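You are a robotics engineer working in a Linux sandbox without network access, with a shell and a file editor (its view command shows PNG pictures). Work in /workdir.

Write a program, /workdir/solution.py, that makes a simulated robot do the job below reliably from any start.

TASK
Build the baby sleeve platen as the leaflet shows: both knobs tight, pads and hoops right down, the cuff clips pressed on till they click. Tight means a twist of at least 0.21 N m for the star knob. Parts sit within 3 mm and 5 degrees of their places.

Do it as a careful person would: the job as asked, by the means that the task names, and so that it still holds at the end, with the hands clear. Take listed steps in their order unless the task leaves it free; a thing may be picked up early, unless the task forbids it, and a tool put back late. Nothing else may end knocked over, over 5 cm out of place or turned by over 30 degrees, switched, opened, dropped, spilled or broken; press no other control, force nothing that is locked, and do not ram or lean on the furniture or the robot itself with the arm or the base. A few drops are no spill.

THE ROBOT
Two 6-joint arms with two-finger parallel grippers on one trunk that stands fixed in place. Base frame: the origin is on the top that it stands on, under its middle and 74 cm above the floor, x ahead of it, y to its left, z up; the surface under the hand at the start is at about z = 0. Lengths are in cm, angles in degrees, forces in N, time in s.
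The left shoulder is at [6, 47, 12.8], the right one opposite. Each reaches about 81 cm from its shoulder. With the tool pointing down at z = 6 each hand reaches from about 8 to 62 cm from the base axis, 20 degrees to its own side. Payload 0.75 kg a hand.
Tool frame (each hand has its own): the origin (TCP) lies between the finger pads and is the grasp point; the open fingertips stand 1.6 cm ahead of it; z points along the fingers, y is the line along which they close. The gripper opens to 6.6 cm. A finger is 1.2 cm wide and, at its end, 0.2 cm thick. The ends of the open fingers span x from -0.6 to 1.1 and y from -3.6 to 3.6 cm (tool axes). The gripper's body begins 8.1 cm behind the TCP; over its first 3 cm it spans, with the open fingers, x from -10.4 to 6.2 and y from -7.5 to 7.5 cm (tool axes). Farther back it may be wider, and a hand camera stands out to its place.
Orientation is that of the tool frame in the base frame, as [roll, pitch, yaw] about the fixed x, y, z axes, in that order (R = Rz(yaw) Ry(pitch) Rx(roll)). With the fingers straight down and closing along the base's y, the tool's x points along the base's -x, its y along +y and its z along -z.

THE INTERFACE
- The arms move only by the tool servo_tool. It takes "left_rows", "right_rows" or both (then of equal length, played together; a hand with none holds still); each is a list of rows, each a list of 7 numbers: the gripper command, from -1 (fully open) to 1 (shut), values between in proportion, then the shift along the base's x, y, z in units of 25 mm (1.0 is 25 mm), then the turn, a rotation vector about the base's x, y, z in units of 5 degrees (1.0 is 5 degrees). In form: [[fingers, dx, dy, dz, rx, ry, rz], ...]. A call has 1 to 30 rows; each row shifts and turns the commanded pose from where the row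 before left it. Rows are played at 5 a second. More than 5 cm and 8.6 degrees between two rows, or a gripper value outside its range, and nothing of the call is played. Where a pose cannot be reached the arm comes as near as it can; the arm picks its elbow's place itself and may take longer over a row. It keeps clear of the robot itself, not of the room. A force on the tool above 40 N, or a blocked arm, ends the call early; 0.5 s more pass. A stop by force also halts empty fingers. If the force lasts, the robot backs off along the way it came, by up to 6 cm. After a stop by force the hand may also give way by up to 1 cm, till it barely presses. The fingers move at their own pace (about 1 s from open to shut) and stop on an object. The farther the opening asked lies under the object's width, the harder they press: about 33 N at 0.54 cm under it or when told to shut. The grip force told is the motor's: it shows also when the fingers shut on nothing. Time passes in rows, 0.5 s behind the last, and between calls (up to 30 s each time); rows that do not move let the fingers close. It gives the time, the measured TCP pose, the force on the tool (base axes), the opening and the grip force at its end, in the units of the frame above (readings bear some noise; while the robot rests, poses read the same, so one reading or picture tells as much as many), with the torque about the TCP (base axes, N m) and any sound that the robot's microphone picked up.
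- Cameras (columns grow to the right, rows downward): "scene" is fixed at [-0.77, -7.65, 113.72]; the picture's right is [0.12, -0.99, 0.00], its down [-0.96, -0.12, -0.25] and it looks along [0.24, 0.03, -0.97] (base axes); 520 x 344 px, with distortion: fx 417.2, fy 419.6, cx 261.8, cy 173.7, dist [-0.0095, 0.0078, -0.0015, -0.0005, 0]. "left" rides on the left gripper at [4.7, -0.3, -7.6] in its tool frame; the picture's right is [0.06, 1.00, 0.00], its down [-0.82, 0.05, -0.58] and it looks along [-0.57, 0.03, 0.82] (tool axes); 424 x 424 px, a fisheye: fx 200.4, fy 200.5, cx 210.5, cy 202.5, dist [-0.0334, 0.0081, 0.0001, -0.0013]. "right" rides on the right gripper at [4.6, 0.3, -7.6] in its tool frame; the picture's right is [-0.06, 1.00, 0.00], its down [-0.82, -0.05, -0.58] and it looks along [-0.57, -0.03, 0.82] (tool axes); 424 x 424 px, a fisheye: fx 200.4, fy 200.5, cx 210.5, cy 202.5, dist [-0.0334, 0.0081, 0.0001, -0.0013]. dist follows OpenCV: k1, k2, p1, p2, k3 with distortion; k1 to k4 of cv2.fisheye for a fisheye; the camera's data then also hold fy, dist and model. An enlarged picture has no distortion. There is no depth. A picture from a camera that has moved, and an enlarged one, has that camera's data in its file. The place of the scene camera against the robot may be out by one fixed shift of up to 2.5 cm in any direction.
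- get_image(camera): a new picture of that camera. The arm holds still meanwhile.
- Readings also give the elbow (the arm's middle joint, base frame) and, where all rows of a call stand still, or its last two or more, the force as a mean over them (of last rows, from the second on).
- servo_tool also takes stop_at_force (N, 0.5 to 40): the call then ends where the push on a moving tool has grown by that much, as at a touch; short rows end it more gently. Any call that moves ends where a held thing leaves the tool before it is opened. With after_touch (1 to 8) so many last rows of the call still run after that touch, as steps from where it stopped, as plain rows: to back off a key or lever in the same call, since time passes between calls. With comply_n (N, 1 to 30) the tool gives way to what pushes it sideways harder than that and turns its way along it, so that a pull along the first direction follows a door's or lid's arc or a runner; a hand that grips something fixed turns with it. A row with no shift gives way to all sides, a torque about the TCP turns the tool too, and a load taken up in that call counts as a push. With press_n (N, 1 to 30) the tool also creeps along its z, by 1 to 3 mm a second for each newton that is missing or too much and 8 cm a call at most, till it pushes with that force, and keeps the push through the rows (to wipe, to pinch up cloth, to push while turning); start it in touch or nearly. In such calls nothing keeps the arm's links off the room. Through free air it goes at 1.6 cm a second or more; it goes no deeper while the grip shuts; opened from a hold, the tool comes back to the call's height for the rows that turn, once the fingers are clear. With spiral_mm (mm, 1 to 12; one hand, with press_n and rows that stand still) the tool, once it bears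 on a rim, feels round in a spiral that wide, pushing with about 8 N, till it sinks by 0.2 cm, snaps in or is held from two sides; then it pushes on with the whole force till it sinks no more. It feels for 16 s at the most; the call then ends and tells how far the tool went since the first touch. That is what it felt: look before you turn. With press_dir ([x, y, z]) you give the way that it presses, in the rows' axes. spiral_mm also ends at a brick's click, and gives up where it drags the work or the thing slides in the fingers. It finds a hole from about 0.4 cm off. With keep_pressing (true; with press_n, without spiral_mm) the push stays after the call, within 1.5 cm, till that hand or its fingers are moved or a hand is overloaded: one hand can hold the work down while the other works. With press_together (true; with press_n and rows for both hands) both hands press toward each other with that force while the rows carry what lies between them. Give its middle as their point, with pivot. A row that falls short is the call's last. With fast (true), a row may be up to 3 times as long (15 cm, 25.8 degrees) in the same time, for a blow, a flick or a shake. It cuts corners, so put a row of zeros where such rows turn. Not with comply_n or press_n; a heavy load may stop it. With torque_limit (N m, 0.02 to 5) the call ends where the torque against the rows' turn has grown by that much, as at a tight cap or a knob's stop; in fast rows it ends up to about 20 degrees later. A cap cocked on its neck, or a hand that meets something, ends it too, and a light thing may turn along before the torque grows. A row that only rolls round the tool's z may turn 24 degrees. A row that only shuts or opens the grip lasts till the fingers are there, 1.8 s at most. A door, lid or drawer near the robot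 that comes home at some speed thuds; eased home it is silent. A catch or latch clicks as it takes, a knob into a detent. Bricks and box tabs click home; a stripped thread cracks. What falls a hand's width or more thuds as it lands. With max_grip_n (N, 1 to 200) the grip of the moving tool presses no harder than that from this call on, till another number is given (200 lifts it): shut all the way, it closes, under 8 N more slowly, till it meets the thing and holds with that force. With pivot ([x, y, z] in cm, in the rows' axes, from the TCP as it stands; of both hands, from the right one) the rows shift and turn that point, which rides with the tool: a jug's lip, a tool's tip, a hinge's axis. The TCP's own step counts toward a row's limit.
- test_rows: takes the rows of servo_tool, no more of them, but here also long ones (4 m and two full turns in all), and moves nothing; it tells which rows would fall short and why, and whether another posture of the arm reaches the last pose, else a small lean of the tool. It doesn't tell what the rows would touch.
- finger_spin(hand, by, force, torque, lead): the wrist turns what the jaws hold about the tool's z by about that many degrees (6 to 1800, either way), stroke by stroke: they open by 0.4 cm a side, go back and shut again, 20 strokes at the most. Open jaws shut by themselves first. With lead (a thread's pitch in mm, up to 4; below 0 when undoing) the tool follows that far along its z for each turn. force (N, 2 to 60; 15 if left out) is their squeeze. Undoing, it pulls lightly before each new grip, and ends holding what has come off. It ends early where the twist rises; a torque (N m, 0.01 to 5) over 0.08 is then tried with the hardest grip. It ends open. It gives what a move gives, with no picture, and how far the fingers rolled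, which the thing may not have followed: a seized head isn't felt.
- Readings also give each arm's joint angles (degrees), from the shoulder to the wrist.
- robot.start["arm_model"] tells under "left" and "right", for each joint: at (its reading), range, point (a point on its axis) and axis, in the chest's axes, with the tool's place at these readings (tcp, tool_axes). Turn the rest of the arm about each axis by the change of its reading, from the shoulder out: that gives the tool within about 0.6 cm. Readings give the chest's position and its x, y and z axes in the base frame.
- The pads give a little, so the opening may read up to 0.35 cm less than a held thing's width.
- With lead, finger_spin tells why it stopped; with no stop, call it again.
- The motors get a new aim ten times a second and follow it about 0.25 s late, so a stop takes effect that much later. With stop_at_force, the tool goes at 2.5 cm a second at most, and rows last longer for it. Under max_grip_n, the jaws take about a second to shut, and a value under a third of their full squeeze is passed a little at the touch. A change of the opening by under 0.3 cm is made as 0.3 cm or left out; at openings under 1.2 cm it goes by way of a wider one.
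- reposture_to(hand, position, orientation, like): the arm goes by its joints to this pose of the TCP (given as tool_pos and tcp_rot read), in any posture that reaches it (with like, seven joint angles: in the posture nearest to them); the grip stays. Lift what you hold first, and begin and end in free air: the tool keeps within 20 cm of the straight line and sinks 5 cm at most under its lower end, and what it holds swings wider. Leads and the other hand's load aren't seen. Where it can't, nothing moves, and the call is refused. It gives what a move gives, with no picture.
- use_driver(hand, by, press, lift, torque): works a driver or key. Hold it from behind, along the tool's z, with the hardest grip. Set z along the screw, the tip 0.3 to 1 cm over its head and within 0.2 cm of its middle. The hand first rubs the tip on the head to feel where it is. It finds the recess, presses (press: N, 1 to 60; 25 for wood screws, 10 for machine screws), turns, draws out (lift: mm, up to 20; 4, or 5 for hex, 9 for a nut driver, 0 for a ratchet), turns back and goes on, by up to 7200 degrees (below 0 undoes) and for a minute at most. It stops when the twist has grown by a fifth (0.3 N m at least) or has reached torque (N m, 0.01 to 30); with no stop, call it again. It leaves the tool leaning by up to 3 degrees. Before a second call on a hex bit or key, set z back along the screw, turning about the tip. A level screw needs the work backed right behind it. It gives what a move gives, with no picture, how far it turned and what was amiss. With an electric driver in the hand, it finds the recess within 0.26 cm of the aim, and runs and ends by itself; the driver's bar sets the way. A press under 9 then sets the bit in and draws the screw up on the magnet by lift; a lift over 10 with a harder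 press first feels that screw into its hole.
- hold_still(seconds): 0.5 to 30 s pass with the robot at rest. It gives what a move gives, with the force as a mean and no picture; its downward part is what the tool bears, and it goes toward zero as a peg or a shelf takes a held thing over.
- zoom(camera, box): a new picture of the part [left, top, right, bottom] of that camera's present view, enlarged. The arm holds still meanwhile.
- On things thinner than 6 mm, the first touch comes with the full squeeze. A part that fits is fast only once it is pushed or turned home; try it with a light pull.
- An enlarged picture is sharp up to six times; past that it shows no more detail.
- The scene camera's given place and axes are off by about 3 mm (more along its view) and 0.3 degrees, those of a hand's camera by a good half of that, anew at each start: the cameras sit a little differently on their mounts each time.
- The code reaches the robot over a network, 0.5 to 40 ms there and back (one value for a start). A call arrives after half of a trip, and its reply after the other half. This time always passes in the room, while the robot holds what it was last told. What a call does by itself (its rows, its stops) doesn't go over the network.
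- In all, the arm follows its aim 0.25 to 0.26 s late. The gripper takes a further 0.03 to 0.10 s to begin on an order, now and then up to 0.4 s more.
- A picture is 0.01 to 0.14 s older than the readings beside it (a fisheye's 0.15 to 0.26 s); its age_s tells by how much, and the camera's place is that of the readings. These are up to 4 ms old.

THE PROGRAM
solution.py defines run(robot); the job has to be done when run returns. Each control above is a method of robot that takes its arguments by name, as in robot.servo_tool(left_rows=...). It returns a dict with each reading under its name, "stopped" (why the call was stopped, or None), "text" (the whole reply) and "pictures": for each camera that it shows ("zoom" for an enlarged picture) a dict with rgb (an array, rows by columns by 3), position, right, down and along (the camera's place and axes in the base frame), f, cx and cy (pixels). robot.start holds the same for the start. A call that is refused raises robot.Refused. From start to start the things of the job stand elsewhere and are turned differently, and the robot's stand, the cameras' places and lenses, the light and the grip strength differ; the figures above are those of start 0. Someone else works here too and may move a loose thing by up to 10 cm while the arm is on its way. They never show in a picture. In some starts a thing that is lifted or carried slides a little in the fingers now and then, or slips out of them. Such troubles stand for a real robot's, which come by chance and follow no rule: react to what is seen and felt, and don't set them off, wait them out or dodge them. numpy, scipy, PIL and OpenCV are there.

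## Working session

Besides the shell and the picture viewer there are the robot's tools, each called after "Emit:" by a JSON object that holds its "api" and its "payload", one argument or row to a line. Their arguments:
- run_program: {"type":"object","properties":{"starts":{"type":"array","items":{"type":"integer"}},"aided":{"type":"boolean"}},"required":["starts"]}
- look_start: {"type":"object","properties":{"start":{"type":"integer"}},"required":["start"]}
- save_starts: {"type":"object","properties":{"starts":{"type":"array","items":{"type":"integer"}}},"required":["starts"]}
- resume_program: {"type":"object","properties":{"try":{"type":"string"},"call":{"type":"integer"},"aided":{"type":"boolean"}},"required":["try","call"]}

Start 0 reads:
t: 0.0
left_tool_pos: [39.5, 46.93, 20.26]
left_tcp_rot: [179.8, -1.0, 179.9]
left_wrist_force: [0.0, 1.0, 0.4]
left_ft_torque: [-0.01, 0.0, -0.02]
left_grip_width: 6.6
left_finger_force: 0.1
left_joint angles: [0.2, -3.7, 0.0, 99.3, -0.2, 85.5, 0.1]
left_elbow: [10.01, 47.0, 43.1]
right_tool_pos: [39.44, -46.86, 20.23]
right_tcp_rot: [-179.8, -1.1, -179.9]
right_wrist_force: [0.4, -0.1, -0.9]
right_ft_torque: [0.0, 0.0, 0.03]
right_grip_width: 6.6
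right_finger_force: 0.1
right_joint angles: [0.3, -3.7, 0.0, 99.4, -0.2, 85.5, 0.2]
right_elbow: [9.98, -47.0, 43.09]
chest position: [-0.02, 0.01, 12.79]
chest axes: [[1.0, 0.0, 0.0], [0.0, 1.0, 0.0], [0.0, 0.0, 1.0]]
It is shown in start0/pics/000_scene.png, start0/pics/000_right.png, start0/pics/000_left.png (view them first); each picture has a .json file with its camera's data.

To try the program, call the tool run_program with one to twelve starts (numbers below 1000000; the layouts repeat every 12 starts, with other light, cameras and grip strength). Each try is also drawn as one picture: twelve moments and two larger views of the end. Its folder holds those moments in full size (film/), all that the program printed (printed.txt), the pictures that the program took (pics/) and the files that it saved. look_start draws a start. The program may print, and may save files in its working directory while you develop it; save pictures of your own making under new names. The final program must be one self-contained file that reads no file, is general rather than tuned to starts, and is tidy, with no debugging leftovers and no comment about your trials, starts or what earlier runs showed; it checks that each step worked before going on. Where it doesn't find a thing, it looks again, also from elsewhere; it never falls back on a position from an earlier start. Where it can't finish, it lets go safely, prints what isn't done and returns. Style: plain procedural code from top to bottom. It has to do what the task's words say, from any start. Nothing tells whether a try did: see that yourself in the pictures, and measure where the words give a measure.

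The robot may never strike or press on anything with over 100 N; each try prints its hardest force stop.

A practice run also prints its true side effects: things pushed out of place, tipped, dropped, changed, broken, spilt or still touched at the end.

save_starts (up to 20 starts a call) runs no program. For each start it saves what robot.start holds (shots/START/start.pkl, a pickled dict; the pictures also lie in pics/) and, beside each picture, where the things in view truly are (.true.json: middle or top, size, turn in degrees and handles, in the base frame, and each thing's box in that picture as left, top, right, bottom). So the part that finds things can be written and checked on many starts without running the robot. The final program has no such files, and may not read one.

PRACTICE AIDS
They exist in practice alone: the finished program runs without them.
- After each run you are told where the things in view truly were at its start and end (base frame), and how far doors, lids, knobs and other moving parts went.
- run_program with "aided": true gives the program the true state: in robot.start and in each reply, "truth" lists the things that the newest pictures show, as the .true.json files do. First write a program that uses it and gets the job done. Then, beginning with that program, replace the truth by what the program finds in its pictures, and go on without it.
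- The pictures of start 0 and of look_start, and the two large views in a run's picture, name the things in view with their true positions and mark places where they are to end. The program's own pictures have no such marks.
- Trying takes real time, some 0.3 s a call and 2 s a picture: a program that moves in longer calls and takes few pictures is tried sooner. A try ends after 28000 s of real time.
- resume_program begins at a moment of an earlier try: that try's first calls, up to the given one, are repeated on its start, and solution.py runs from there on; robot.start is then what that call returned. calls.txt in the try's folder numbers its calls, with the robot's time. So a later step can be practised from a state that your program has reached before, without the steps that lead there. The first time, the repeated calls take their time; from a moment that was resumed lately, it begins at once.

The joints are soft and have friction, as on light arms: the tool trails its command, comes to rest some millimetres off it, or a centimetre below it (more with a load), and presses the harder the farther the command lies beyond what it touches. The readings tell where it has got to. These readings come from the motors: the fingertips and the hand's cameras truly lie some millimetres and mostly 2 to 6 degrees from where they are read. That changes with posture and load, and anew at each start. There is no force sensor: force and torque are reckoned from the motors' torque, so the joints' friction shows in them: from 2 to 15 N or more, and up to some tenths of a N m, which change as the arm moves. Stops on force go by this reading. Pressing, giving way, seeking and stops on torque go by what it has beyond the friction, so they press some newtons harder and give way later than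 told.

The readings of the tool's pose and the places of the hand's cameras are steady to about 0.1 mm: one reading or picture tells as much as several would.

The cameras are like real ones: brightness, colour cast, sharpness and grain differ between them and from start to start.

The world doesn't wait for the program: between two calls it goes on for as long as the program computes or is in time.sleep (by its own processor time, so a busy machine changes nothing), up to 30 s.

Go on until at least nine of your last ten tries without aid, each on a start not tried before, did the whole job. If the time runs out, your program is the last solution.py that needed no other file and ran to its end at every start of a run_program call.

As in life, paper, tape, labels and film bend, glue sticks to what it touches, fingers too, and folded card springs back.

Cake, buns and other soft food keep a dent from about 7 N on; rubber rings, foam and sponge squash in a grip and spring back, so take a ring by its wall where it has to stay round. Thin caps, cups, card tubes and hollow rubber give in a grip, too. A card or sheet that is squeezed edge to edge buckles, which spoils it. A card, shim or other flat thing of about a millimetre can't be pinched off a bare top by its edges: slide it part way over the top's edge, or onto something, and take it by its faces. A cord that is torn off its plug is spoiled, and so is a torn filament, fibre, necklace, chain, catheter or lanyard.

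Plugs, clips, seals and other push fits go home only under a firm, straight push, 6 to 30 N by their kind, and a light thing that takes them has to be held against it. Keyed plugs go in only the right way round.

```bash
cd /workdir; ls -laR . | head -50; cat start0/pics/*.json; nproc; free -g; python3 -V
```

```text
.:
total 16
drwxr-xr-x  4 agent agent 4096 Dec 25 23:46 .
drwxr-xr-x 22 root  root  4096 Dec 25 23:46 ..
drwxr-xr-x  2 agent agent 4096 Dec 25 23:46 pics
drwxr-xr-x  3 agent agent 4096 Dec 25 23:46 start0

./pics:
total 8
drwxr-xr-x 2 agent agent 4096 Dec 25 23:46 .
drwxr-xr-x 4 agent agent 4096 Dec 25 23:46 ..

./start0:
total 12
drwxr-xr-x 3 agent agent 4096 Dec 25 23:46 .
drwxr-xr-x 4 agent agent 4096 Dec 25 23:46 ..
drwxr-xr-x 2 agent agent 4096 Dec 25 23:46 pics

./start0/pics:
total 692
drwxr-xr-x 2 agent agent   4096 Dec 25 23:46 .
drwxr-xr-x 3 agent agent   4096 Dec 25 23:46 ..
-rw-r--r-- 1 agent agent    272 Jan  1  1970 000_left.json
-rw-r--r-- 1 agent agent 237183 Jan  1  1970 000_left.png
-rw-r--r-- 1 agent agent    273 Jan  1  1970 000_right.json
-rw-r--r-- 1 agent agent 198783 Jan  1  1970 000_right.png
-rw-r--r-- 1 agent agent    276 Jan  1  1970 000_scene.json
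-rw-r--r-- 1 agent agent 248297 Jan  1  1970 000_scene.png
{"position": [34.95, 46.68, 27.84], "right": [-0.0595, 0.9982, 0.0034], "down": [0.8269, 0.0474, 0.5604], "along": [0.5592, 0.0362, -0.8282], "f": 200.4, "cx": 210.5, "cy": 202.5, "fy": 200.5, "dist": [-0.0334, 0.0081, 0.0001, -0.0013], "model": "fisheye", "age_s": 0.253}{"position": [34.96, -46.51, 27.94], "right": [0.0581, 0.9983, -0.0044], "down": [0.8278, -0.0457, 0.5593], "along": [0.5581, -0.0362, -0.829], "f": 200.4, "cx": 210.5, "cy": 202.5, "fy": 200.5, "dist": [-0.0334, 0.0081, 0.0001, -0.0013], "model": "fisheye", "age_s": 0.22}{"position": [-0.77, -7.65, 113.72], "right": [0.1203, -0.9927, 0.0], "down": [-0.9625, -0.1166, -0.2451], "along": [0.2433, 0.0295, -0.9695], "f": 417.2, "cx": 261.8, "cy": 173.7, "fy": 419.6, "dist": [-0.0095, 0.0078, -0.0015, -0.0005, 0], "model": "radial", "age_s": 0.102}2
               total        used        free      shared  buff/cache   available
Mem:               3           0           3           0           0           3
Swap:              0           0           0
Python 3.13.15
```

View /workdir/start0/pics/000_scene.png

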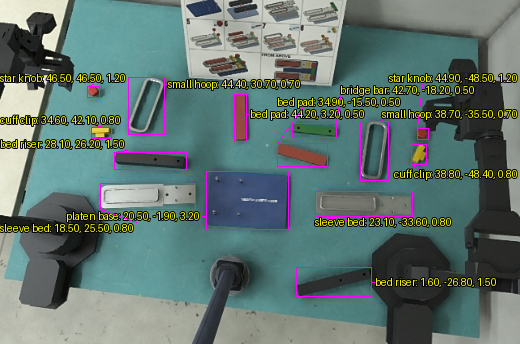

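View /workdir/start0/pics/000_right.png

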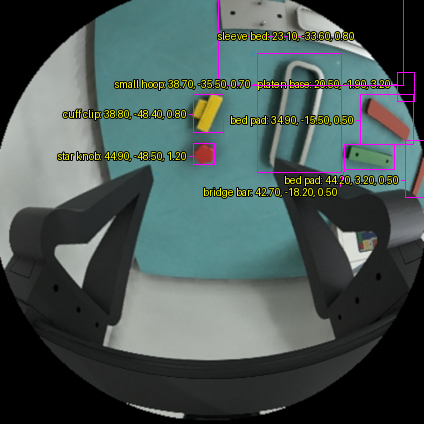

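View /workdir/start0/pics/000_left.png

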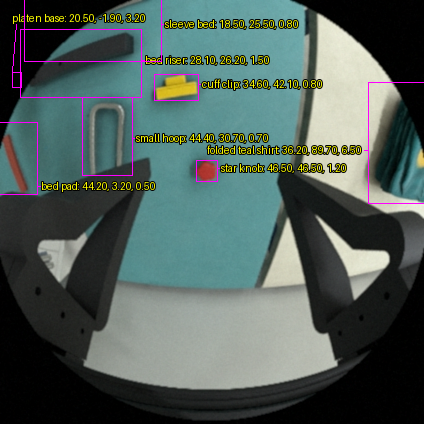

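Emit:
{"api": "save_starts", "payload": {
  "starts": [0,1,2,3,4,5,6,7,8,9,10,11]
}}

```text
shots/0: start.pkl, pics/000_scene.true.json, pics/000_right.true.json, pics/000_left.true.json
shots/1: start.pkl, pics/000_scene.true.json, pics/000_right.true.json, pics/000_left.true.json
shots/2: start.pkl, pics/000_scene.true.json, pics/000_right.true.json, pics/000_left.true.json
shots/3: start.pkl, pics/000_scene.true.json, pics/000_right.true.json, pics/000_left.true.json
shots/4: start.pkl, pics/000_scene.true.json, pics/000_right.true.json, pics/000_left.true.json
shots/5: start.pkl, pics/000_scene.true.json, pics/000_right.true.json, pics/000_left.true.json
shots/6: start.pkl, pics/000_scene.true.json, pics/000_right.true.json, pics/000_left.true.json
shots/7: start.pkl, pics/000_scene.true.json, pics/000_right.true.json, pics/000_left.true.json
shots/8: start.pkl, pics/000_scene.true.json, pics/000_right.true.json, pics/000_left.true.json
shots/9: start.pkl, pics/000_scene.true.json, pics/000_right.true.json, pics/000_left.true.json
shots/10: start.pkl, pics/000_scene.true.json, pics/000_right.true.json, pics/000_left.true.json
shots/11: start.pkl, pics/000_scene.true.json, pics/000_right.true.json, pics/000_left.true.json
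```

```bash
cd /workdir; ls -R shots/0; cat shots/0/pics/000_scene.true.json; echo; python3 -c "
import pickle
s=pickle.load(open('shots/0/start.pkl','rb'))
for k,v in s.items():
    if k=='pictures':
        for c,p in v.items(): print(c,{a:(b if a!='rgb' else b.shape) for a,b in p.items()})
    else: print(k,v)
"
```

```text
shots/0:
pics
start.pkl

shots/0/pics:
000_left.json
000_left.png
000_left.true.json
000_right.json
000_right.png
000_right.true.json
000_scene.json
000_scene.png
000_scene.true.json
{"time_s": 0.0, "things": [{"name": "platen base", "centre": [20.5, -1.9, 3.2], "size": [21.5, 15.0, 6.4], "yaw": 94.0, "tilt": 0, "foot_top_z": [0.0, 6.4], "box": [206, 171, 288, 229]}, {"name": "bed riser", "centre": [28.1, 26.2, 1.5], "size": [19.0, 2.8, 3.0], "yaw": -87.0, "tilt": 0, "foot_top_z": [0.0, 3.0], "box": [114, 152, 186, 169]}, {"name": "sleeve bed", "centre": [18.5, 25.5, 0.8], "size": [26.2, 6.4, 1.6], "yaw": -81.0, "tilt": 0, "foot_top_z": [0.0, 1.6], "box": [100, 183, 195, 209]}, {"name": "bed pad", "centre": [44.2, 3.2, 0.5], "size": [14.0, 3.0, 0.9], "yaw": -171.0, "tilt": 0, "foot_top_z": [0.0, 0.9], "box": [234, 94, 246, 141]}, {"name": "small hoop", "centre": [44.4, 30.7, 0.7], "size": [16.8, 5.8, 1.3], "yaw": 171.0, "tilt": 0, "foot_top_z": [0.0, 1.3], "box": [128, 77, 164, 134]}, {"name": "bed riser", "centre": [1.6, -26.8, 1.5], "size": [19.0, 2.8, 3.0], "yaw": -70.0, "tilt": 0, "foot_top_z": [0.0, 3.0], "box": [296, 267, 371, 296]}, {"name": "sleeve bed", "centre": [23.1, -33.6, 0.8], "size": [26.2, 6.4, 1.6], "yaw": -85.0, "tilt": 0, "foot_top_z": [0.0, 1.6], "box": [315, 191, 412, 216]}, {"name": "bed pad", "centre": [34.9, -15.5, 0.5], "size": [14.0, 3.0, 0.9], "yaw": -100.0, "tilt": 0, "foot_top_z": [0.0, 0.9], "box": [277, 143, 327, 166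]}, {"name": "small hoop", "centre": [38.7, -35.5, 0.7], "size": [16.8, 5.8, 1.3], "yaw": 175.0, "tilt": 0, "foot_top_z": [0.0, 1.3], "box": [360, 121, 388, 180]}, {"name": "bridge bar", "centre": [42.7, -18.2, 0.5], "size": [2.4, 12.4, 1.0], "yaw": -180.0, "tilt": 0, "foot_top_z": [0.0, 1.0], "box": [292, 123, 336, 137]}, {"name": "cuff clip", "centre": [34.6, 42.1, 0.8], "size": [1.6, 5.2, 2.8], "yaw": -172.0, "tilt": 90, "foot_top_z": [0.0, 1.6], "box": [91, 127, 111, 138]}, {"name": "star knob", "centre": [46.5, 46.5, 1.2], "size": [2.9, 2.9, 2.3], "yaw": -146.0, "tilt": 0, "foot_top_z": [0.0, 2.3], "box": [87, 86, 99, 97]}, {"name": "cuff clip", "centre": [38.8, -48.4, 0.8], "size": [1.6, 5.2, 2.8], "yaw": -112.0, "tilt": 90, "foot_top_z": [0.0, 1.6], "box": [411, 144, 426, 164]}, {"name": "star knob", "centre": [44.9, -48.5, 1.2], "size": [2.9, 2.9, 2.3], "yaw": -3.0, "tilt": 0, "foot_top_z": [0.0, 2.3], "box": [417, 128, 428, 139]}, {"name": "folded teal shirt", "centre": [36.2, 89.7, 6.5], "size": [20.3, 20.4, 2.6], "yaw": -90.0, "tilt": 0, "foot_top_z": [5.0, 8.0]}]}
stopped None
text t: 0.0
left_tool_pos: [39.5, 46.93, 20.26]
left_tcp_rot: [179.8, -1.0, 179.9]
left_wrist_force: [0.0, 1.0, 0.4]
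left_ft_torque: [-0.01, 0.0, -0.02]
left_grip_width: 6.6
left_finger_force: 0.1
left_joint angles: [0.2, -3.7, 0.0, 99.3, -0.2, 85.5, 0.1]
left_elbow: [10.01, 47.0, 43.1]
right_tool_pos: [39.44, -46.86, 20.23]
right_tcp_rot: [-179.8, -1.1, -179.9]
right_wrist_force: [0.4, -0.1, -0.9]
right_ft_torque: [0.0, 0.0, 0.03]
right_grip_width: 6.6
right_finger_force: 0.1
right_joint angles: [0.3, -3.7, 0.0, 99.4, -0.2, 85.5, 0.2]
right_elbow: [9.98, -47.0, 43.09]
chest position: [-0.02, 0.01, 12.79]
chest axes: [[1.0, 0.0, 0.0], [0.0, 1.0, 0.0], [0.0, 0.0, 1.0]]
t 0.0
left_tool_pos [39.5, 46.93, 20.26]
left_tcp_rot [179.8, -1.0, 179.9]
left_wrist_force [0.0, 1.0, 0.4]
left_ft_torque [-0.01, 0.0, -0.02]
left_grip_width 6.6
left_finger_force 0.1
left_joint angles [0.2, -3.7, 0.0, 99.3, -0.2, 85.5, 0.1]
left_elbow [10.01, 47.0, 43.1]
right_tool_pos [39.44, -46.86, 20.23]
right_tcp_rot [-179.8, -1.1, -179.9]
right_wrist_force [0.4, -0.1, -0.9]
right_ft_torque [0.0, 0.0, 0.03]
right_grip_width 6.6
right_finger_force 0.1
right_joint angles [0.3, -3.7, 0.0, 99.4, -0.2, 85.5, 0.2]
right_elbow [9.98, -47.0, 43.09]
chest position [-0.02, 0.01, 12.79]
chest axes [[1.0, 0.0, 0.0], [0.0, 1.0, 0.0], [0.0, 0.0, 1.0]]
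scene {'position': array([ -0.77,  -7.65, 113.72]), 'right': array([ 0.1203, -0.9927,  0.    ]), 'down': array([-0.9625, -0.1166, -0.2451]), 'along': array([ 0.2433,  0.0295, -0.9695]), 'f': 417.2, 'cx': 261.8, 'cy': 173.7, 'fy': 419.6, 'dist': array([-0.0095,  0.0078, -0.0015, -0.0005,  0.    ]), 'model': 'radial', 'age_s': 0.102, 'rgb': (344, 520, 3)}
right {'position': array([ 34.96, -46.51,  27.94]), 'right': array([ 0.0581,  0.9983, -0.0044]), 'down': array([ 0.8278, -0.0457,  0.5593]), 'along': array([ 0.5581, -0.0362, -0.829 ]), 'f': 200.4, 'cx': 210.5, 'cy': 202.5, 'fy': 200.5, 'dist': array([-0.0334,  0.0081,  0.0001, -0.0013]), 'model': 'fisheye', 'age_s': 0.22, 'rgb': (424, 424, 3)}
left {'position': array([34.95, 46.68, 27.84]), 'right': array([-0.0595,  0.9982,  0.0034]), 'down': array([0.8269, 0.0474, 0.5604]), 'along': array([ 0.5592,  0.0362, -0.8282]), 'f': 200.4, 'cx': 210.5, 'cy': 202.5, 'fy': 200.5, 'dist': array([-0.0334,  0.0081,  0.0001, -0.0013]), 'model': 'fisheye', 'age_s': 0.253, 'rgb': (424, 424, 3)}
arm_model {'left': {'at': [0.2, -3.73, 0.0, 99.28, -0.15, 85.49, 0.09], 'range': [[-175.0, 175.0], [-104.0, 70.0], [0.0, 0.0], [2.0, 178.0], [-175.0, 175.0], [-105.0, 126.0], [-175.0, 175.0]], 'point': [[6.0, 47.0, -4.8], [6.0, 47.0, 0.0], [6.0, 47.0, 0.0], [9.99, 46.99, 30.33], [29.9, 46.92, 28.39], [39.85, 46.88, 27.43], [39.66, 46.91, 16.96]], 'axis': [[0.0, 0.0, -1.0], [0.0035, 1.0, 0.0], [0.0, 0.0, 0.0], [0.0035, 1.0, 0.0], [-0.9953, 0.0034, 0.0966], [0.0037, 1.0, 0.0026], [0.018, -0.0027, 0.9998]], 'slides': [False, False, False, False, False, False, False], 'tcp': [39.5, 46.94, 7.46], 'tool_axes': [[-0.9999, 0.0013, 0.0173], [0.0013, 1.0, 0.0027], [-0.0172, 0.0027, -0.9998]]}, 'right': {'at': [0.33, -3.75, 0.0, 99.37, -0.17, 85.5, 0.25], 'range':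 [[-175.0, 175.0], [-104.0, 70.0], [0.0, 0.0], [2.0, 178.0], [-175.0, 175.0], [-105.0, 126.0], [-175.0, 175.0]], 'point': [[6.0, -47.0, -4.8], [6.0, -47.0, 0.0], [6.0, -47.0, 0.0], [9.98, -46.98, 30.33], [29.88, -46.86, 28.37], [39.84, -46.8, 27.39], [39.63, -46.84, 16.92]], 'axis': [[0.0, 0.0, 1.0], [-0.0058, 1.0, 0.0], [0.0, 0.0, 0.0], [-0.0058, 1.0, 0.0], [0.9952, 0.0058, -0.0979], [-0.0061, 1.0, -0.003], [-0.0195, -0.0031, -0.9998]], 'slides': [False, False, False, False, False, False, False], 'tcp': [39.45, -46.87, 7.42], 'tool_axes': [[-0.9998, -0.0009, 0.0187], [-0.001, 1.0, -0.0031], [-0.0187, -0.0031, -0.9998]]}}
```

```bash
cd /workdir; python3 -c "
from PIL import Image
import glob
ims=[Image.open(f'shots/{i}/pics/000_scene.png') for i in range(12)]
W,H=ims[0].size
m=Image.new('RGB',(W*3,H*4))
for i,im in enumerate(ims): m.paste(im,((i%3)*W,(i//3)*H))
m.save('m_scene.png')
"; pip list 2>/dev/null
```

```text
(no output)
```

View /workdir/m_scene.png

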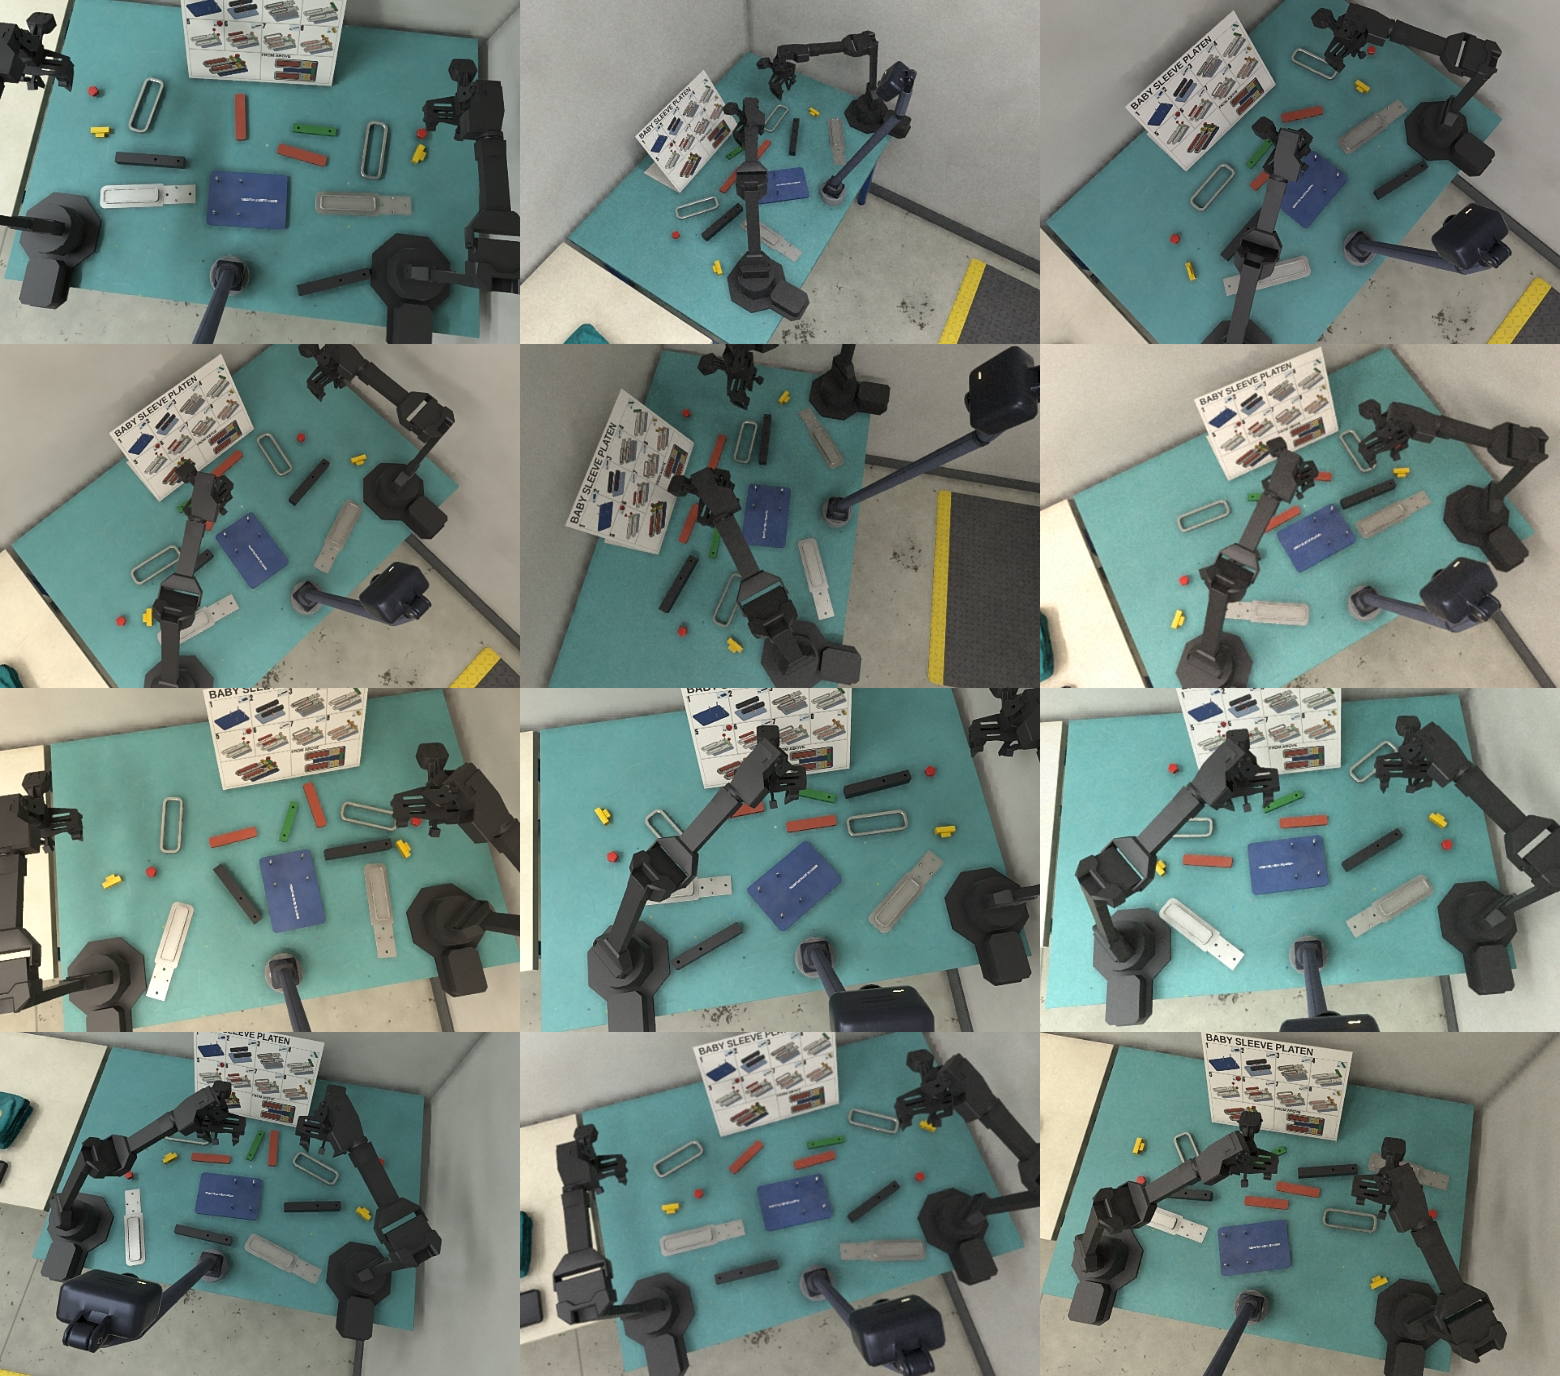

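```bash
cd /workdir; python3 -c "
import json,pickle
for i in range(12):
    s=pickle.load(open(f'shots/{i}/start.pkl','rb'))
    print('==',i,'L',s['left_tool_pos'],s['left_tcp_rot'],'R',s['right_tool_pos'],s['right_tcp_rot'],'chest',s['chest position'], s['arm_model']['left']['point'][0], s['arm_model']['right']['point'][0])
    c=s['pictures']['scene']; print('   cam',c['position'],c['along'],c['f'],c['rgb'].shape, s['pictures']['left']['f'], s['pictures']['left']['rgb'].shape,s['pictures']['left']['model'])
    seen=set()
    for cam in ['scene','left','right']:
        t=json.load(open(f'shots/{i}/pics/000_{cam}.true.json'))
        for th in t['things']:
            k=(th['name'],tuple(th['centre']))
            if k in seen: continue
            seen.add(k)
            print('    ',th['name'],th['centre'],th['size'],th['yaw'],th['tilt'],{k:v for k,v in th.items() if k not in ('name','centre','size','yaw','tilt','box','foot_top_z')})
"
cat > solution.py <<'EOF'
import numpy as np, cv2
def run(robot):
    def z(name, box, cam='scene'):
        r = robot.zoom(camera=cam, box=box)
        p = r['pictures']['zoom']
        print(name, {k:(v if k!='rgb' else v.shape) for k,v in p.items()}, r['t'])
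        cv2.imwrite(name+'.png', p['rgb'][:,:,::-1])
    z('leaf_all',[150,0,330,110])
    for i,(x,y) in enumerate([(160,0),(200,0),(240,0),(160,35),(200,35),(240,35)]):
        z('leaf_%d'%i,[x,y+5,x+80,y+62])
EOF
```

```text
== 0 L [39.5, 46.93, 20.26] [179.8, -1.0, 179.9] R [39.44, -46.86, 20.23] [-179.8, -1.1, -179.9] chest [-0.02, 0.01, 12.79] [6.0, 47.0, -4.8] [6.0, -47.0, -4.8]
   cam [ -0.77  -7.65 113.72] [ 0.2433  0.0295 -0.9695] 417.2 (344, 520, 3) 200.4 (424, 424, 3) fisheye
     platen base [20.5, -1.9, 3.2] [21.5, 15.0, 6.4] 94.0 0 {}
     bed riser [28.1, 26.2, 1.5] [19.0, 2.8, 3.0] -87.0 0 {}
     sleeve bed [18.5, 25.5, 0.8] [26.2, 6.4, 1.6] -81.0 0 {}
     bed pad [44.2, 3.2, 0.5] [14.0, 3.0, 0.9] -171.0 0 {}
     small hoop [44.4, 30.7, 0.7] [16.8, 5.8, 1.3] 171.0 0 {}
     bed riser [1.6, -26.8, 1.5] [19.0, 2.8, 3.0] -70.0 0 {}
     sleeve bed [23.1, -33.6, 0.8] [26.2, 6.4, 1.6] -85.0 0 {}
     bed pad [34.9, -15.5, 0.5] [14.0, 3.0, 0.9] -100.0 0 {}
     small hoop [38.7, -35.5, 0.7] [16.8, 5.8, 1.3] 175.0 0 {}
     bridge bar [42.7, -18.2, 0.5] [2.4, 12.4, 1.0] -180.0 0 {}
     cuff clip [34.6, 42.1, 0.8] [1.6, 5.2, 2.8] -172.0 90 {}
     star knob [46.5, 46.5, 1.2] [2.9, 2.9, 2.3] -146.0 0 {}
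     cuff clip [38.8, -48.4, 0.8] [1.6, 5.2, 2.8] -112.0 90 {}
     star knob [44.9, -48.5, 1.2] [2.9, 2.9, 2.3] -3.0 0 {}
     folded teal shirt [36.2, 89.7, 6.5] [20.3, 20.4, 2.6] -90.0 0 {}
== 1 L [34.27, 8.04, 21.15] [179.0, -0.8, 179.6] R [36.08, -20.93, 21.35] [-179.2, -0.8, -179.7] chest [-0.0, -0.0, 12.8] [6.0, 47.0, -4.8] [6.0, -47.0, -4.8]
   cam [-35.03  95.99 155.78] [ 0.2959 -0.4921 -0.8187] 454.5 (344, 520, 3) 200.4 (424, 424, 3) fisheye
     platen base [20.4, 7.0, 3.2] [21.5, 15.0, 6.4] 40.0 0 {}
     bed riser [30.4, 33.6, 1.5] [19.0, 2.8, 3.0] -103.0 0 {}
     sleeve bed [11.1, 29.4, 0.8] [26.2, 6.4, 1.6] 175.0 0 {}
     bed pad [39.2, 15.0, 0.5] [14.0, 3.0, 0.9] -90.0 0 {}
     small hoop [43.1, 33.4, 0.7] [16.8, 5.8, 1.3] -129.0 0 {}
     bed riser [28.2, -17.7, 1.5] [19.0, 2.8, 3.0] -66.0 0 {}
     sleeve bed [11.4, -26.4, 0.8] [26.2, 6.4, 1.6] 122.0 0 {}
     bed pad [37.0, -3.4, 0.5] [14.0, 3.0, 0.9] -91.0 0 {}
     small hoop [41.3, -23.0, 0.7] [16.8, 5.8, 1.3] 93.0 0 {}
     bridge bar [45.5, 0.8, 0.5] [2.4, 12.4, 1.0] 163.0 0 {}
     cuff clip [21.4, 50.2, 0.8] [1.6, 5.2, 2.8] 50.0 90 {}
     star knob [42.4, 47.5, 1.2] [2.9, 2.9, 2.3] -125.0 0 {}
     cuff clip [28.1, -34.9, 0.8] [1.6, 5.2, 2.8] 79.0 90 {}
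     leaflet [63.1, 10.3, 13.3] [42.0, 19.3, 26.5] -90.0 0 {}
== 2 L [28.73, -1.0, 20.91] [178.7, -0.7, 179.5] R [37.33, -33.78, 24.91] [-179.5, -1.0, -179.9] chest [-0.01, 0.0, 12.81] [6.0, 47.0, -4.8] [6.0, -47.0, -4.8]
   cam [ -1.39  24.32 140.03] [ 0.1969 -0.2172 -0.9561] 454.5 (344, 520, 3) 200.4 (424, 424, 3) fisheye
     platen base [23.8, -4.0, 3.2] [21.5, 15.0, 6.4] -88.0 0 {}
     bed riser [28.8, 20.1, 1.5] [19.0, 2.8, 3.0] -87.0 0 {}
     sleeve bed [15.2, 24.6, 0.8] [26.2, 6.4, 1.6] 57.0 0 {}
     bed pad [37.2, 1.1, 0.5] [14.0, 3.0, 0.9] -92.0 0 {}
     small hoop [46.9, 16.3, 0.7] [16.8, 5.8, 1.3] -86.0 0 {}
     bed riser [4.2, -25.4, 1.5] [19.0, 2.8, 3.0] -106.0 0 {}
     sleeve bed [22.7, -34.1, 0.8] [26.2, 6.4, 1.6] -102.0 0 {}
     bed pad [42.9, -21.4, 0.5] [14.0, 3.0, 0.9] -125.0 0 {}
     small hoop [52.2, -38.2, 0.7] [16.8, 5.8, 1.3] -166.0 0 {}
     bridge bar [43.8, -2.4, 0.5] [2.4, 12.4, 1.0] 4.0 0 {}
     cuff clip [33.2, 39.0, 1.4] [1.6, 5.2, 2.8] -116.0 0 {}
     star knob [43.5, 35.5, 1.2] [2.9, 2.9, 2.3] 16.0 0 {}
     cuff clip [34.4, -42.0, 0.8] [1.6, 5.2, 2.8] 95.0 90 {}
     star knob [40.8, -55.0, 1.2] [2.9, 2.9, 2.3] 36.0 0 {}
     leaflet [66.6, -2.6, 13.3] [42.0, 19.3, 26.5] -90.0 0 {}
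== 3 L [34.72, 5.49, 21.08] [178.9, -0.8, 179.5] R [39.96, -44.72, 23.91] [-179.9, -1.1, 180.0] chest [-0.0, 0.02, 12.81] [6.0, 47.0, -4.8] [6.0, -47.0, -4.8]
   cam [ -6.81  23.07 144.73] [ 0.2332 -0.2139 -0.9486] 454.5 (344, 520, 3) 200.4 (424, 424, 3) fisheye
     platen base [23.4, 2.1, 3.2] [21.5, 15.0, 6.4] -7.0 0 {}
     bed riser [31.5, 22.1, 1.5] [19.0, 2.8, 3.0] -91.0 0 {}
     sleeve bed [17.5, 29.7, 0.8] [26.2, 6.4, 1.6] -103.0 0 {}
     bed pad [41.4, 2.3, 0.5] [14.0, 3.0, 0.9] -67.0 0 {}
     small hoop [40.2, 28.1, 0.7] [16.8, 5.8, 1.3] -99.0 0 {}
     bed riser [27.5, -27.9, 1.5] [19.0, 2.8, 3.0] -82.0 0 {}
     sleeve bed [7.8, -22.2, 0.8] [26.2, 6.4, 1.6] 109.0 0 {}
     bed pad [51.6, -11.4, 0.5] [14.0, 3.0, 0.9] 92.0 0 {}
     small hoop [43.3, -26.3, 0.7] [16.8, 5.8, 1.3] -12.0 0 {}
     bridge bar [49.1, 5.1, 0.5] [2.4, 12.4, 1.0] 173.0 0 {}
     cuff clip [29.0, 40.4, 0.8] [1.6, 5.2, 2.8] 53.0 90 {}
     star knob [33.4, 47.1, 1.2] [2.9, 2.9, 2.3] -167.0 0 {}
     cuff clip [21.7, -46.4, 0.8] [1.6, 5.2, 2.8] 156.0 90 {}
     star knob [41.4, -37.4, 1.2] [2.9, 2.9, 2.3] 0.0 0 {}
     leaflet [65.7, -7.2, 13.3] [42.0, 19.3, 26.5] -92.0 0 {}
== 4 L [33.63, 10.47, 21.05] [179.1, -0.8, 179.6] R [34.38, -23.64, 23.39] [-179.3, -0.7, -179.8] chest [0.0, 0.01, 12.79] [6.0, 47.0, -4.8] [6.0, -47.0, -4.8]
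   cam [ 11.8   34.09 107.02] [ 0.0482 -0.2694 -0.9618] 319.0 (344, 520, 3) 200.4 (424, 424, 3) fisheye
     platen base [23.4, 5.0, 3.2] [21.5, 15.0, 6.4] -86.0 0 {}
     bed riser [46.5, 32.6, 1.5] [19.0, 2.8, 3.0] -106.0 0 {}
     sleeve bed [3.3, 22.7, 0.8] [26.2, 6.4, 1.6] 114.0 0 {}
     bed pad [48.6, 12.5, 0.5] [14.0, 3.0, 0.9] -97.0 0 {}
     small hoop [29.4, 34.6, 0.7] [16.8, 5.8, 1.3] -102.0 0 {}
     bed riser [29.2, -22.9, 1.5] [19.0, 2.8, 3.0] -85.0 0 {}
     sleeve bed [9.3, -28.1, 0.8] [26.2, 6.4, 1.6] -52.0 0 {}
     bed pad [45.6, -15.2, 0.5] [14.0, 3.0, 0.9] 86.0 0 {}
     small hoop [36.1, -20.9, 0.7] [16.8, 5.8, 1.3] -91.0 0 {}
     bridge bar [38.5, 16.5, 0.5] [2.4, 12.4, 1.0] -178.0 0 {}
     cuff clip [25.2, 48.1, 0.8] [1.6, 5.2, 2.8] 64.0 90 {}
     star knob [41.7, 46.6, 1.2] [2.9, 2.9, 2.3] 174.0 0 {}
     cuff clip [25.2, -41.6, 0.8] [1.6, 5.2, 2.8] 157.0 90 {}
     star knob [60.3, -28.0, 1.2] [2.9, 2.9, 2.3] -18.0 0 {}
     leaflet [65.1, 3.5, 13.3] [42.0, 19.3, 26.5] -92.0 0 {}
== 5 L [34.71, 5.97, 20.97] [178.8, -0.8, 179.6] R [29.09, -20.12, 26.74] [-179.1, -0.8, -179.8] chest [0.0, 0.0, 12.78] [6.0, 47.0, -4.8] [6.0, -47.0, -4.8]
   cam [-14.66  30.5  137.74] [ 0.3187 -0.182  -0.9302] 454.5 (344, 520, 3) 200.4 (424, 424, 3) fisheye
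     platen base [25.5, 1.7, 3.2] [21.5, 15.0, 6.4] -90.0 0 {}
     bed riser [30.7, 29.5, 1.5] [19.0, 2.8, 3.0] -100.0 0 {}
     sleeve bed [12.8, 26.9, 0.8] [26.2, 6.4, 1.6] 57.0 0 {}
     bed pad [36.5, 8.6, 0.5] [14.0, 3.0, 0.9] -89.0 0 {}
     small hoop [49.6, 29.8, 0.7] [16.8, 5.8, 1.3] 84.0 0 {}
     bed riser [29.6, -20.3, 1.5] [19.0, 2.8, 3.0] -96.0 0 {}
     sleeve bed [20.0, -24.3, 0.8] [26.2, 6.4, 1.6] -92.0 0 {}
     bed pad [45.2, -7.7, 0.5] [14.0, 3.0, 0.9] 55.0 0 {}
     small hoop [45.2, -26.1, 0.7] [16.8, 5.8, 1.3] 179.0 0 {}
     bridge bar [45.6, 8.9, 0.5] [2.4, 12.4, 1.0] -29.0 0 {}
     cuff clip [23.2, 50.2, 0.8] [1.6, 5.2, 2.8] -135.0 90 {}
     star knob [33.2, 43.9, 1.2] [2.9, 2.9, 2.3] -3.0 0 {}
     cuff clip [30.7, -34.4, 0.8] [1.6, 5.2, 2.8] 153.0 90 {}
     star knob [39.1, -39.4, 1.2] [2.9, 2.9, 2.3] 10.0 0 {}
     leaflet [65.8, -4.2, 13.3] [42.0, 19.3, 26.5] -92.0 0 {}
== 6 L [39.47, 46.92, 20.19] [179.9, -1.1, 179.5] R [27.54, -31.58, 31.18] [-179.4, -0.8, -179.9] chest [-0.0, 0.01, 12.81] [6.0, 47.0, -4.8] [6.0, -47.0, -4.8]
   cam [  5.37   6.05 110.12] [ 0.216  -0.0344 -0.9758] 388.7 (344, 520, 3) 200.4 (424, 424, 3) fisheye
     platen base [21.4, -6.2, 3.2] [21.5, 15.0, 6.4] 2.0 0 {}
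     bed riser [22.7, 9.1, 1.5] [19.0, 2.8, 3.0] -152.0 0 {}
     sleeve bed [10.6, 29.5, 0.8] [26.2, 6.4, 1.6] 156.0 0 {}
     bed pad [39.4, 8.0, 0.5] [14.0, 3.0, 0.9] -84.0 0 {}
     small hoop [45.7, 25.1, 0.7] [16.8, 5.8, 1.3] 170.0 0 {}
     bed riser [29.8, -26.8, 1.5] [19.0, 2.8, 3.0] -90.0 0 {}
     sleeve bed [12.2, -29.9, 0.8] [26.2, 6.4, 1.6] 175.0 0 {}
     bed pad [45.4, -17.4, 0.5] [14.0, 3.0, 0.9] 7.0 0 {}
     small hoop [39.2, -32.5, 0.7] [16.8, 5.8, 1.3] 68.0 0 {}
     bridge bar [41.5, -8.8, 0.5] [2.4, 12.4, 1.0] -116.0 0 {}
     cuff clip [32.2, 43.6, 0.8] [1.6, 5.2, 2.8] 17.0 90 {}
     star knob [32.6, 32.2, 1.2] [2.9, 2.9, 2.3] -65.0 0 {}
     cuff clip [28.2, -40.5, 0.8] [1.6, 5.2, 2.8] -71.0 90 {}
     star knob [35.4, -45.4, 1.2] [2.9, 2.9, 2.3] 59.0 0 {}
     folded teal shirt [36.2, 89.7, 6.5] [20.3, 20.4, 2.6] -90.0 0 {}
== 7 L [34.81, 5.65, 23.51] [179.0, -0.8, 179.6] R [39.53, -47.06, 22.78] [-180.0, -1.1, -179.8] chest [0.01, 0.01, 12.81] [6.0, 47.0, -4.8] [6.0, -47.0, -4.8]
   cam [ -8.45   7.56 118.61] [ 0.2811 -0.044  -0.9587] 454.5 (344, 520, 3) 200.4 (424, 424, 3) fisheye
     platen base [19.6, 2.0, 3.2] [21.5, 15.0, 6.4] 122.0 0 {}
     bed riser [7.0, 26.5, 1.5] [19.0, 2.8, 3.0] 112.0 0 {}
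     sleeve bed [22.9, 31.8, 0.8] [26.2, 6.4, 1.6] -93.0 0 {}
     bed pad [42.9, 14.0, 0.5] [14.0, 3.0, 0.9] -87.0 0 {}
     small hoop [38.7, 33.7, 0.7] [16.8, 5.8, 1.3] -146.0 0 {}
     bed riser [44.5, -25.6, 1.5] [19.0, 2.8, 3.0] -83.0 0 {}
     sleeve bed [13.5, -27.3, 0.8] [26.2, 6.4, 1.6] -51.0 0 {}
     bed pad [36.1, -5.4, 0.5] [14.0, 3.0, 0.9] -90.0 0 {}
     small hoop [33.3, -23.3, 0.7] [16.8, 5.8, 1.3] -91.0 0 {}
     bridge bar [44.6, -7.4, 0.5] [2.4, 12.4, 1.0] -22.0 0 {}
     cuff clip [47.2, 51.3, 0.8] [1.6, 5.2, 2.8] -61.0 90 {}
     star knob [34.4, 49.3, 1.2] [2.9, 2.9, 2.3] -142.0 0 {}
     cuff clip [27.8, -41.4, 0.8] [1.6, 5.2, 2.8] 177.0 90 {}
     star knob [46.1, -41.4, 1.2] [2.9, 2.9, 2.3] 158.0 0 {}
     leaflet [60.7, 1.9, 13.3] [42.0, 19.3, 26.5] -90.0 0 {}
== 8 L [33.65, 10.77, 25.14] [179.0, -0.8, 179.7] R [37.21, -24.81, 21.25] [-179.3, -0.8, -179.8] chest [-0.0, 0.01, 12.78] [6.0, 47.0, -4.8] [6.0, -47.0, -4.8]
   cam [ -5.12   1.13 110.06] [ 0.2652 -0.0204 -0.964 ] 398.1 (344, 520, 3) 200.4 (424, 424, 3) fisheye
     platen base [25.5, 3.8, 3.2] [21.5, 15.0, 6.4] -87.0 0 {}
     bed riser [48.1, 22.3, 1.5] [19.0, 2.8, 3.0] -82.0 0 {}
     sleeve bed [8.2, 28.6, 0.8] [26.2, 6.4, 1.6] -130.0 0 {}
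     bed pad [28.3, 26.4, 0.5] [14.0, 3.0, 0.9] -98.0 0 {}
     small hoop [38.7, 33.1, 0.7] [16.8, 5.8, 1.3] -94.0 0 {}
     bed riser [27.5, -20.5, 1.5] [19.0, 2.8, 3.0] -63.0 0 {}
     sleeve bed [11.6, -23.9, 0.8] [26.2, 6.4, 1.6] 116.0 0 {}
     bed pad [38.0, -1.8, 0.5] [14.0, 3.0, 0.9] -90.0 0 {}
     small hoop [55.4, -24.6, 0.7] [16.8, 5.8, 1.3] -54.0 0 {}
     bridge bar [44.8, 3.9, 0.5] [2.4, 12.4, 1.0] 20.0 0 {}
     cuff clip [27.7, 39.8, 0.8] [1.6, 5.2, 2.8] -53.0 90 {}
     star knob [57.6, 35.9, 1.2] [2.9, 2.9, 2.3] 55.0 0 {}
     cuff clip [35.4, -41.3, 0.8] [1.6, 5.2, 2.8] -43.0 90 {}
     star knob [27.3, -42.1, 1.2] [2.9, 2.9, 2.3] 5.0 0 {}
     leaflet [63.2, 7.0, 13.3] [42.0, 19.3, 26.5] -87.0 0 {}
== 9 L [35.18, 2.71, 21.17] [179.2, -0.5, 179.5] R [32.63, -26.15, 28.81] [-179.4, -0.8, -179.8] chest [-0.01, 0.01, 12.8] [6.0, 47.0, -4.8] [6.0, -47.0, -4.8]
   cam [-10.08 -15.96 109.41] [ 0.2875  0.0526 -0.9563] 331.0 (344, 520, 3) 200.4 (424, 424, 3) fisheye
     platen base [24.5, -0.1, 3.2] [21.5, 15.0, 6.4] -87.0 0 {}
     bed riser [9.3, 5.1, 1.5] [19.0, 2.8, 3.0] -92.0 0 {}
     sleeve bed [8.3, 29.1, 0.8] [26.2, 6.4, 1.6] 19.0 0 {}
     bed pad [37.2, 9.2, 0.5] [14.0, 3.0, 0.9] -85.0 0 {}
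     small hoop [44.4, 19.4, 0.7] [16.8, 5.8, 1.3] 92.0 0 {}
     bed riser [25.5, -28.8, 1.5] [19.0, 2.8, 3.0] -78.0 0 {}
     sleeve bed [6.7, -21.9, 0.8] [26.2, 6.4, 1.6] -107.0 0 {}
     bed pad [45.2, -12.1, 0.5] [14.0, 3.0, 0.9] 6.0 0 {}
     small hoop [39.9, -28.2, 0.7] [16.8, 5.8, 1.3] -112.0 0 {}
     bridge bar [45.1, -5.5, 0.5] [2.4, 12.4, 1.0] 78.0 0 {}
     cuff clip [34.7, 23.7, 0.8] [1.6, 5.2, 2.8] 42.0 90 {}
     star knob [25.3, 35.6, 1.2] [2.9, 2.9, 2.3] 129.0 0 {}
     cuff clip [26.9, -46.7, 0.8] [1.6, 5.2, 2.8] -32.0 90 {}
     star knob [46.0, -50.2, 1.2] [2.9, 2.9, 2.3] -47.0 0 {}
     leaflet [65.5, -1.7, 13.3] [42.0, 19.3, 26.5] -93.0 0 {}
== 10 L [39.45, 47.0, 20.19] [179.8, -1.2, 179.7] R [27.43, -31.64, 34.13] [-179.4, -0.8, -179.8] chest [0.0, 0.01, 12.81] [6.0, 47.0, -4.8] [6.0, -47.0, -4.8]
   cam [ -6.54  11.07 118.05] [ 0.2765 -0.0821 -0.9575] 384.5 (344, 520, 3) 200.4 (424, 424, 3) fisheye
     platen base [26.2, -1.1, 3.2] [21.5, 15.0, 6.4] -94.0 0 {}
     bed riser [9.1, 18.9, 1.5] [19.0, 2.8, 3.0] 88.0 0 {}
     sleeve bed [23.6, 29.4, 0.8] [26.2, 6.4, 1.6] -92.0 0 {}
     bed pad [45.5, 9.4, 0.5] [14.0, 3.0, 0.9] 120.0 0 {}
     small hoop [51.0, 31.0, 0.7] [16.8, 5.8, 1.3] 107.0 0 {}
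     bed riser [18.9, -25.0, 1.5] [19.0, 2.8, 3.0] -71.0 0 {}
     sleeve bed [3.7, -22.8, 0.8] [26.2, 6.4, 1.6] 75.0 0 {}
     bed pad [38.0, -11.8, 0.5] [14.0, 3.0, 0.9] -90.0 0 {}
     small hoop [45.6, -35.1, 0.7] [16.8, 5.8, 1.3] -122.0 0 {}
     bridge bar [43.0, -17.3, 0.5] [2.4, 12.4, 1.0] -5.0 0 {}
     cuff clip [34.9, 36.9, 0.8] [1.6, 5.2, 2.8] 172.0 90 {}
     star knob [37.1, 27.2, 1.2] [2.9, 2.9, 2.3] -173.0 0 {}
     cuff clip [39.1, -52.3, 0.8] [1.6, 5.2, 2.8] -38.0 90 {}
     star knob [22.4, -42.1, 1.2] [2.9, 2.9, 2.3] 179.0 0 {}
     folded teal shirt [36.2, 89.7, 6.5] [20.3, 20.4, 2.6] -90.0 0 {}
== 11 L [34.93, 5.0, 23.3] [178.9, -0.8, 179.6] R [31.09, -28.03, 29.07] [-179.3, -0.8, -180.0] chest [-0.01, -0.01, 12.82] [6.0, 47.0, -4.8] [6.0, -47.0, -4.8]
   cam [  7.8  -11.96 117.12] [ 0.2007  0.0369 -0.979 ] 372.8 (344, 520, 3) 200.4 (424, 424, 3) fisheye
     platen base [17.3, 3.1, 3.2] [21.5, 15.0, 6.4] 108.0 0 {}
     bed riser [29.7, 29.1, 1.5] [19.0, 2.8, 3.0] -84.0 0 {}
     sleeve bed [20.4, 31.9, 0.8] [26.2, 6.4, 1.6] -99.0 0 {}
     bed pad [32.0, 2.2, 0.5] [14.0, 3.0, 0.9] -86.0 0 {}
     small hoop [42.5, 29.8, 0.7] [16.8, 5.8, 1.3] -145.0 0 {}
     bed riser [45.4, -15.2, 1.5] [19.0, 2.8, 3.0] -76.0 0 {}
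     sleeve bed [50.3, -41.1, 0.8] [26.2, 6.4, 1.6] -97.0 0 {}
     bed pad [38.0, -6.8, 0.5] [14.0, 3.0, 0.9] -90.0 0 {}
     small hoop [31.0, -24.7, 0.7] [16.8, 5.8, 1.3] -88.0 0 {}
     bridge bar [46.7, 4.8, 0.5] [2.4, 12.4, 1.0] -141.0 0 {}
     cuff clip [42.8, 46.8, 0.8] [1.6, 5.2, 2.8] -92.0 90 {}
     star knob [31.5, 42.9, 1.2] [2.9, 2.9, 2.3] 140.0 0 {}
     cuff clip [14.1, -36.0, 0.8] [1.6, 5.2, 2.8] 34.0 90 {}
     star knob [37.5, -49.8, 1.2] [2.9, 2.9, 2.3] 32.0 0 {}
     leaflet [65.7, 4.9, 13.3] [42.0, 19.3, 26.5] -89.0 0 {}
```

Emit:
{"api": "run_program", "payload": {
  "starts": [11]
}}

```text
start 11: the program crashed; ended at 0 s after 1 calls; force stops 0; side effects: none; picture: runs/002_start11/film.png
truly, at the start (base frame, cm): platen base middle [17.3, 3.1, 3.2], turned 108.0 degrees; bed riser middle [29.7, 29.1, 1.5], turned -84.0 degrees; sleeve bed middle [20.4, 31.9, 0.8], turned -99.0 degrees; bed pad middle [32.0, 2.2, 0.5], turned -86.0 degrees; small hoop middle [42.5, 29.8, 0.7], turned -145.0 degrees; bed riser middle [45.4, -15.2, 1.5], turned -76.0 degrees; sleeve bed middle [50.3, -41.1, 0.8], turned -97.0 degrees; bed pad middle [38.0, -6.8, 0.5], turned -90.0 degrees; small hoop middle [31.0, -24.7, 0.7], turned -88.0 degrees; bridge bar middle [46.7, 4.8, 0.5], turned -141.0 degrees; cuff clip middle [42.8, 46.8, 0.8], turned -92.0 degrees; star knob middle [31.5, 42.9, 1.2], turned 140.0 degrees; cuff clip middle [14.1, -36.0, 0.8], turned 34.0 degrees; star knob middle [37.5, -49.8, 1.2], turned 32.0 degrees; leaflet middle [65.7, 4.9, 13.3], turned -89.0 degrees
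truly, at the end (base frame, cm): platen base middle [17.3, 3.1, 3.2], turned 108.0 degrees; bed riser middle [29.7, 29.1, 1.5], turned -84.0 degrees; sleeve bed middle [20.4, 31.9, 0.8], turned -99.0 degrees; bed pad middle [32.0, 2.2, 0.5], turned -86.0 degrees; small hoop middle [42.5, 29.8, 0.7], turned -145.0 degrees; bed riser middle [45.4, -15.2, 1.5], turned -76.0 degrees; sleeve bed middle [50.3, -41.1, 0.8], turned -97.0 degrees; bed pad middle [38.0, -6.8, 0.5], turned -90.0 degrees; small hoop middle [31.0, -24.7, 0.7], turned -88.0 degrees; bridge bar middle [46.7, 4.8, 0.5], turned -141.0 degrees; cuff clip middle [42.8, 46.8, 0.8], turned -92.0 degrees; star knob middle [31.5, 42.9, 1.2], turned 140.0 degrees; cuff clip middle [14.1, -36.0, 0.8], turned 34.0 degrees; star knob middle [37.5, -49.8, 1.2], turned 32.0 degrees; leaflet middle [65.7, 4.9, 13.3], turned -89.0 degrees
Traceback (most recent call last):
  File "solution.py", line 8, in run
    z('leaf_all',[150,0,330,110])
    ~^^^^^^^^^^^^^^^^^^^^^^^^^^^^
  File "solution.py", line 6, in z
    print(name, {k:(v if k!='rgb' else v.shape) for k,v in p.items()}, r['t'])
                                                                       ~^^^^^
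KeyError: 't'
```

```bash
cd /workdir; cat > solution.py <<'EOF'
import numpy as np, cv2
def run(robot):
    def z(name, box, cam='scene'):
        r = robot.zoom(camera=cam, box=box)
        p = r['pictures']['zoom']
        print(name, {k:(v if k!='rgb' else v.shape) for k,v in p.items()}, r.keys(), r['text'])
        cv2.imwrite(name+'.png', p['rgb'][:,:,::-1])
    z('leaf_all',[155,0,315,112])
    for i,(x,y) in enumerate([(160,10),(225,15),(160,50),(225,55)]):
        z('leaf_%d'%i,[x,y,x+86,y+57])
    z('base',[170,180,260,250])
EOF
```

```text
(no output)
```

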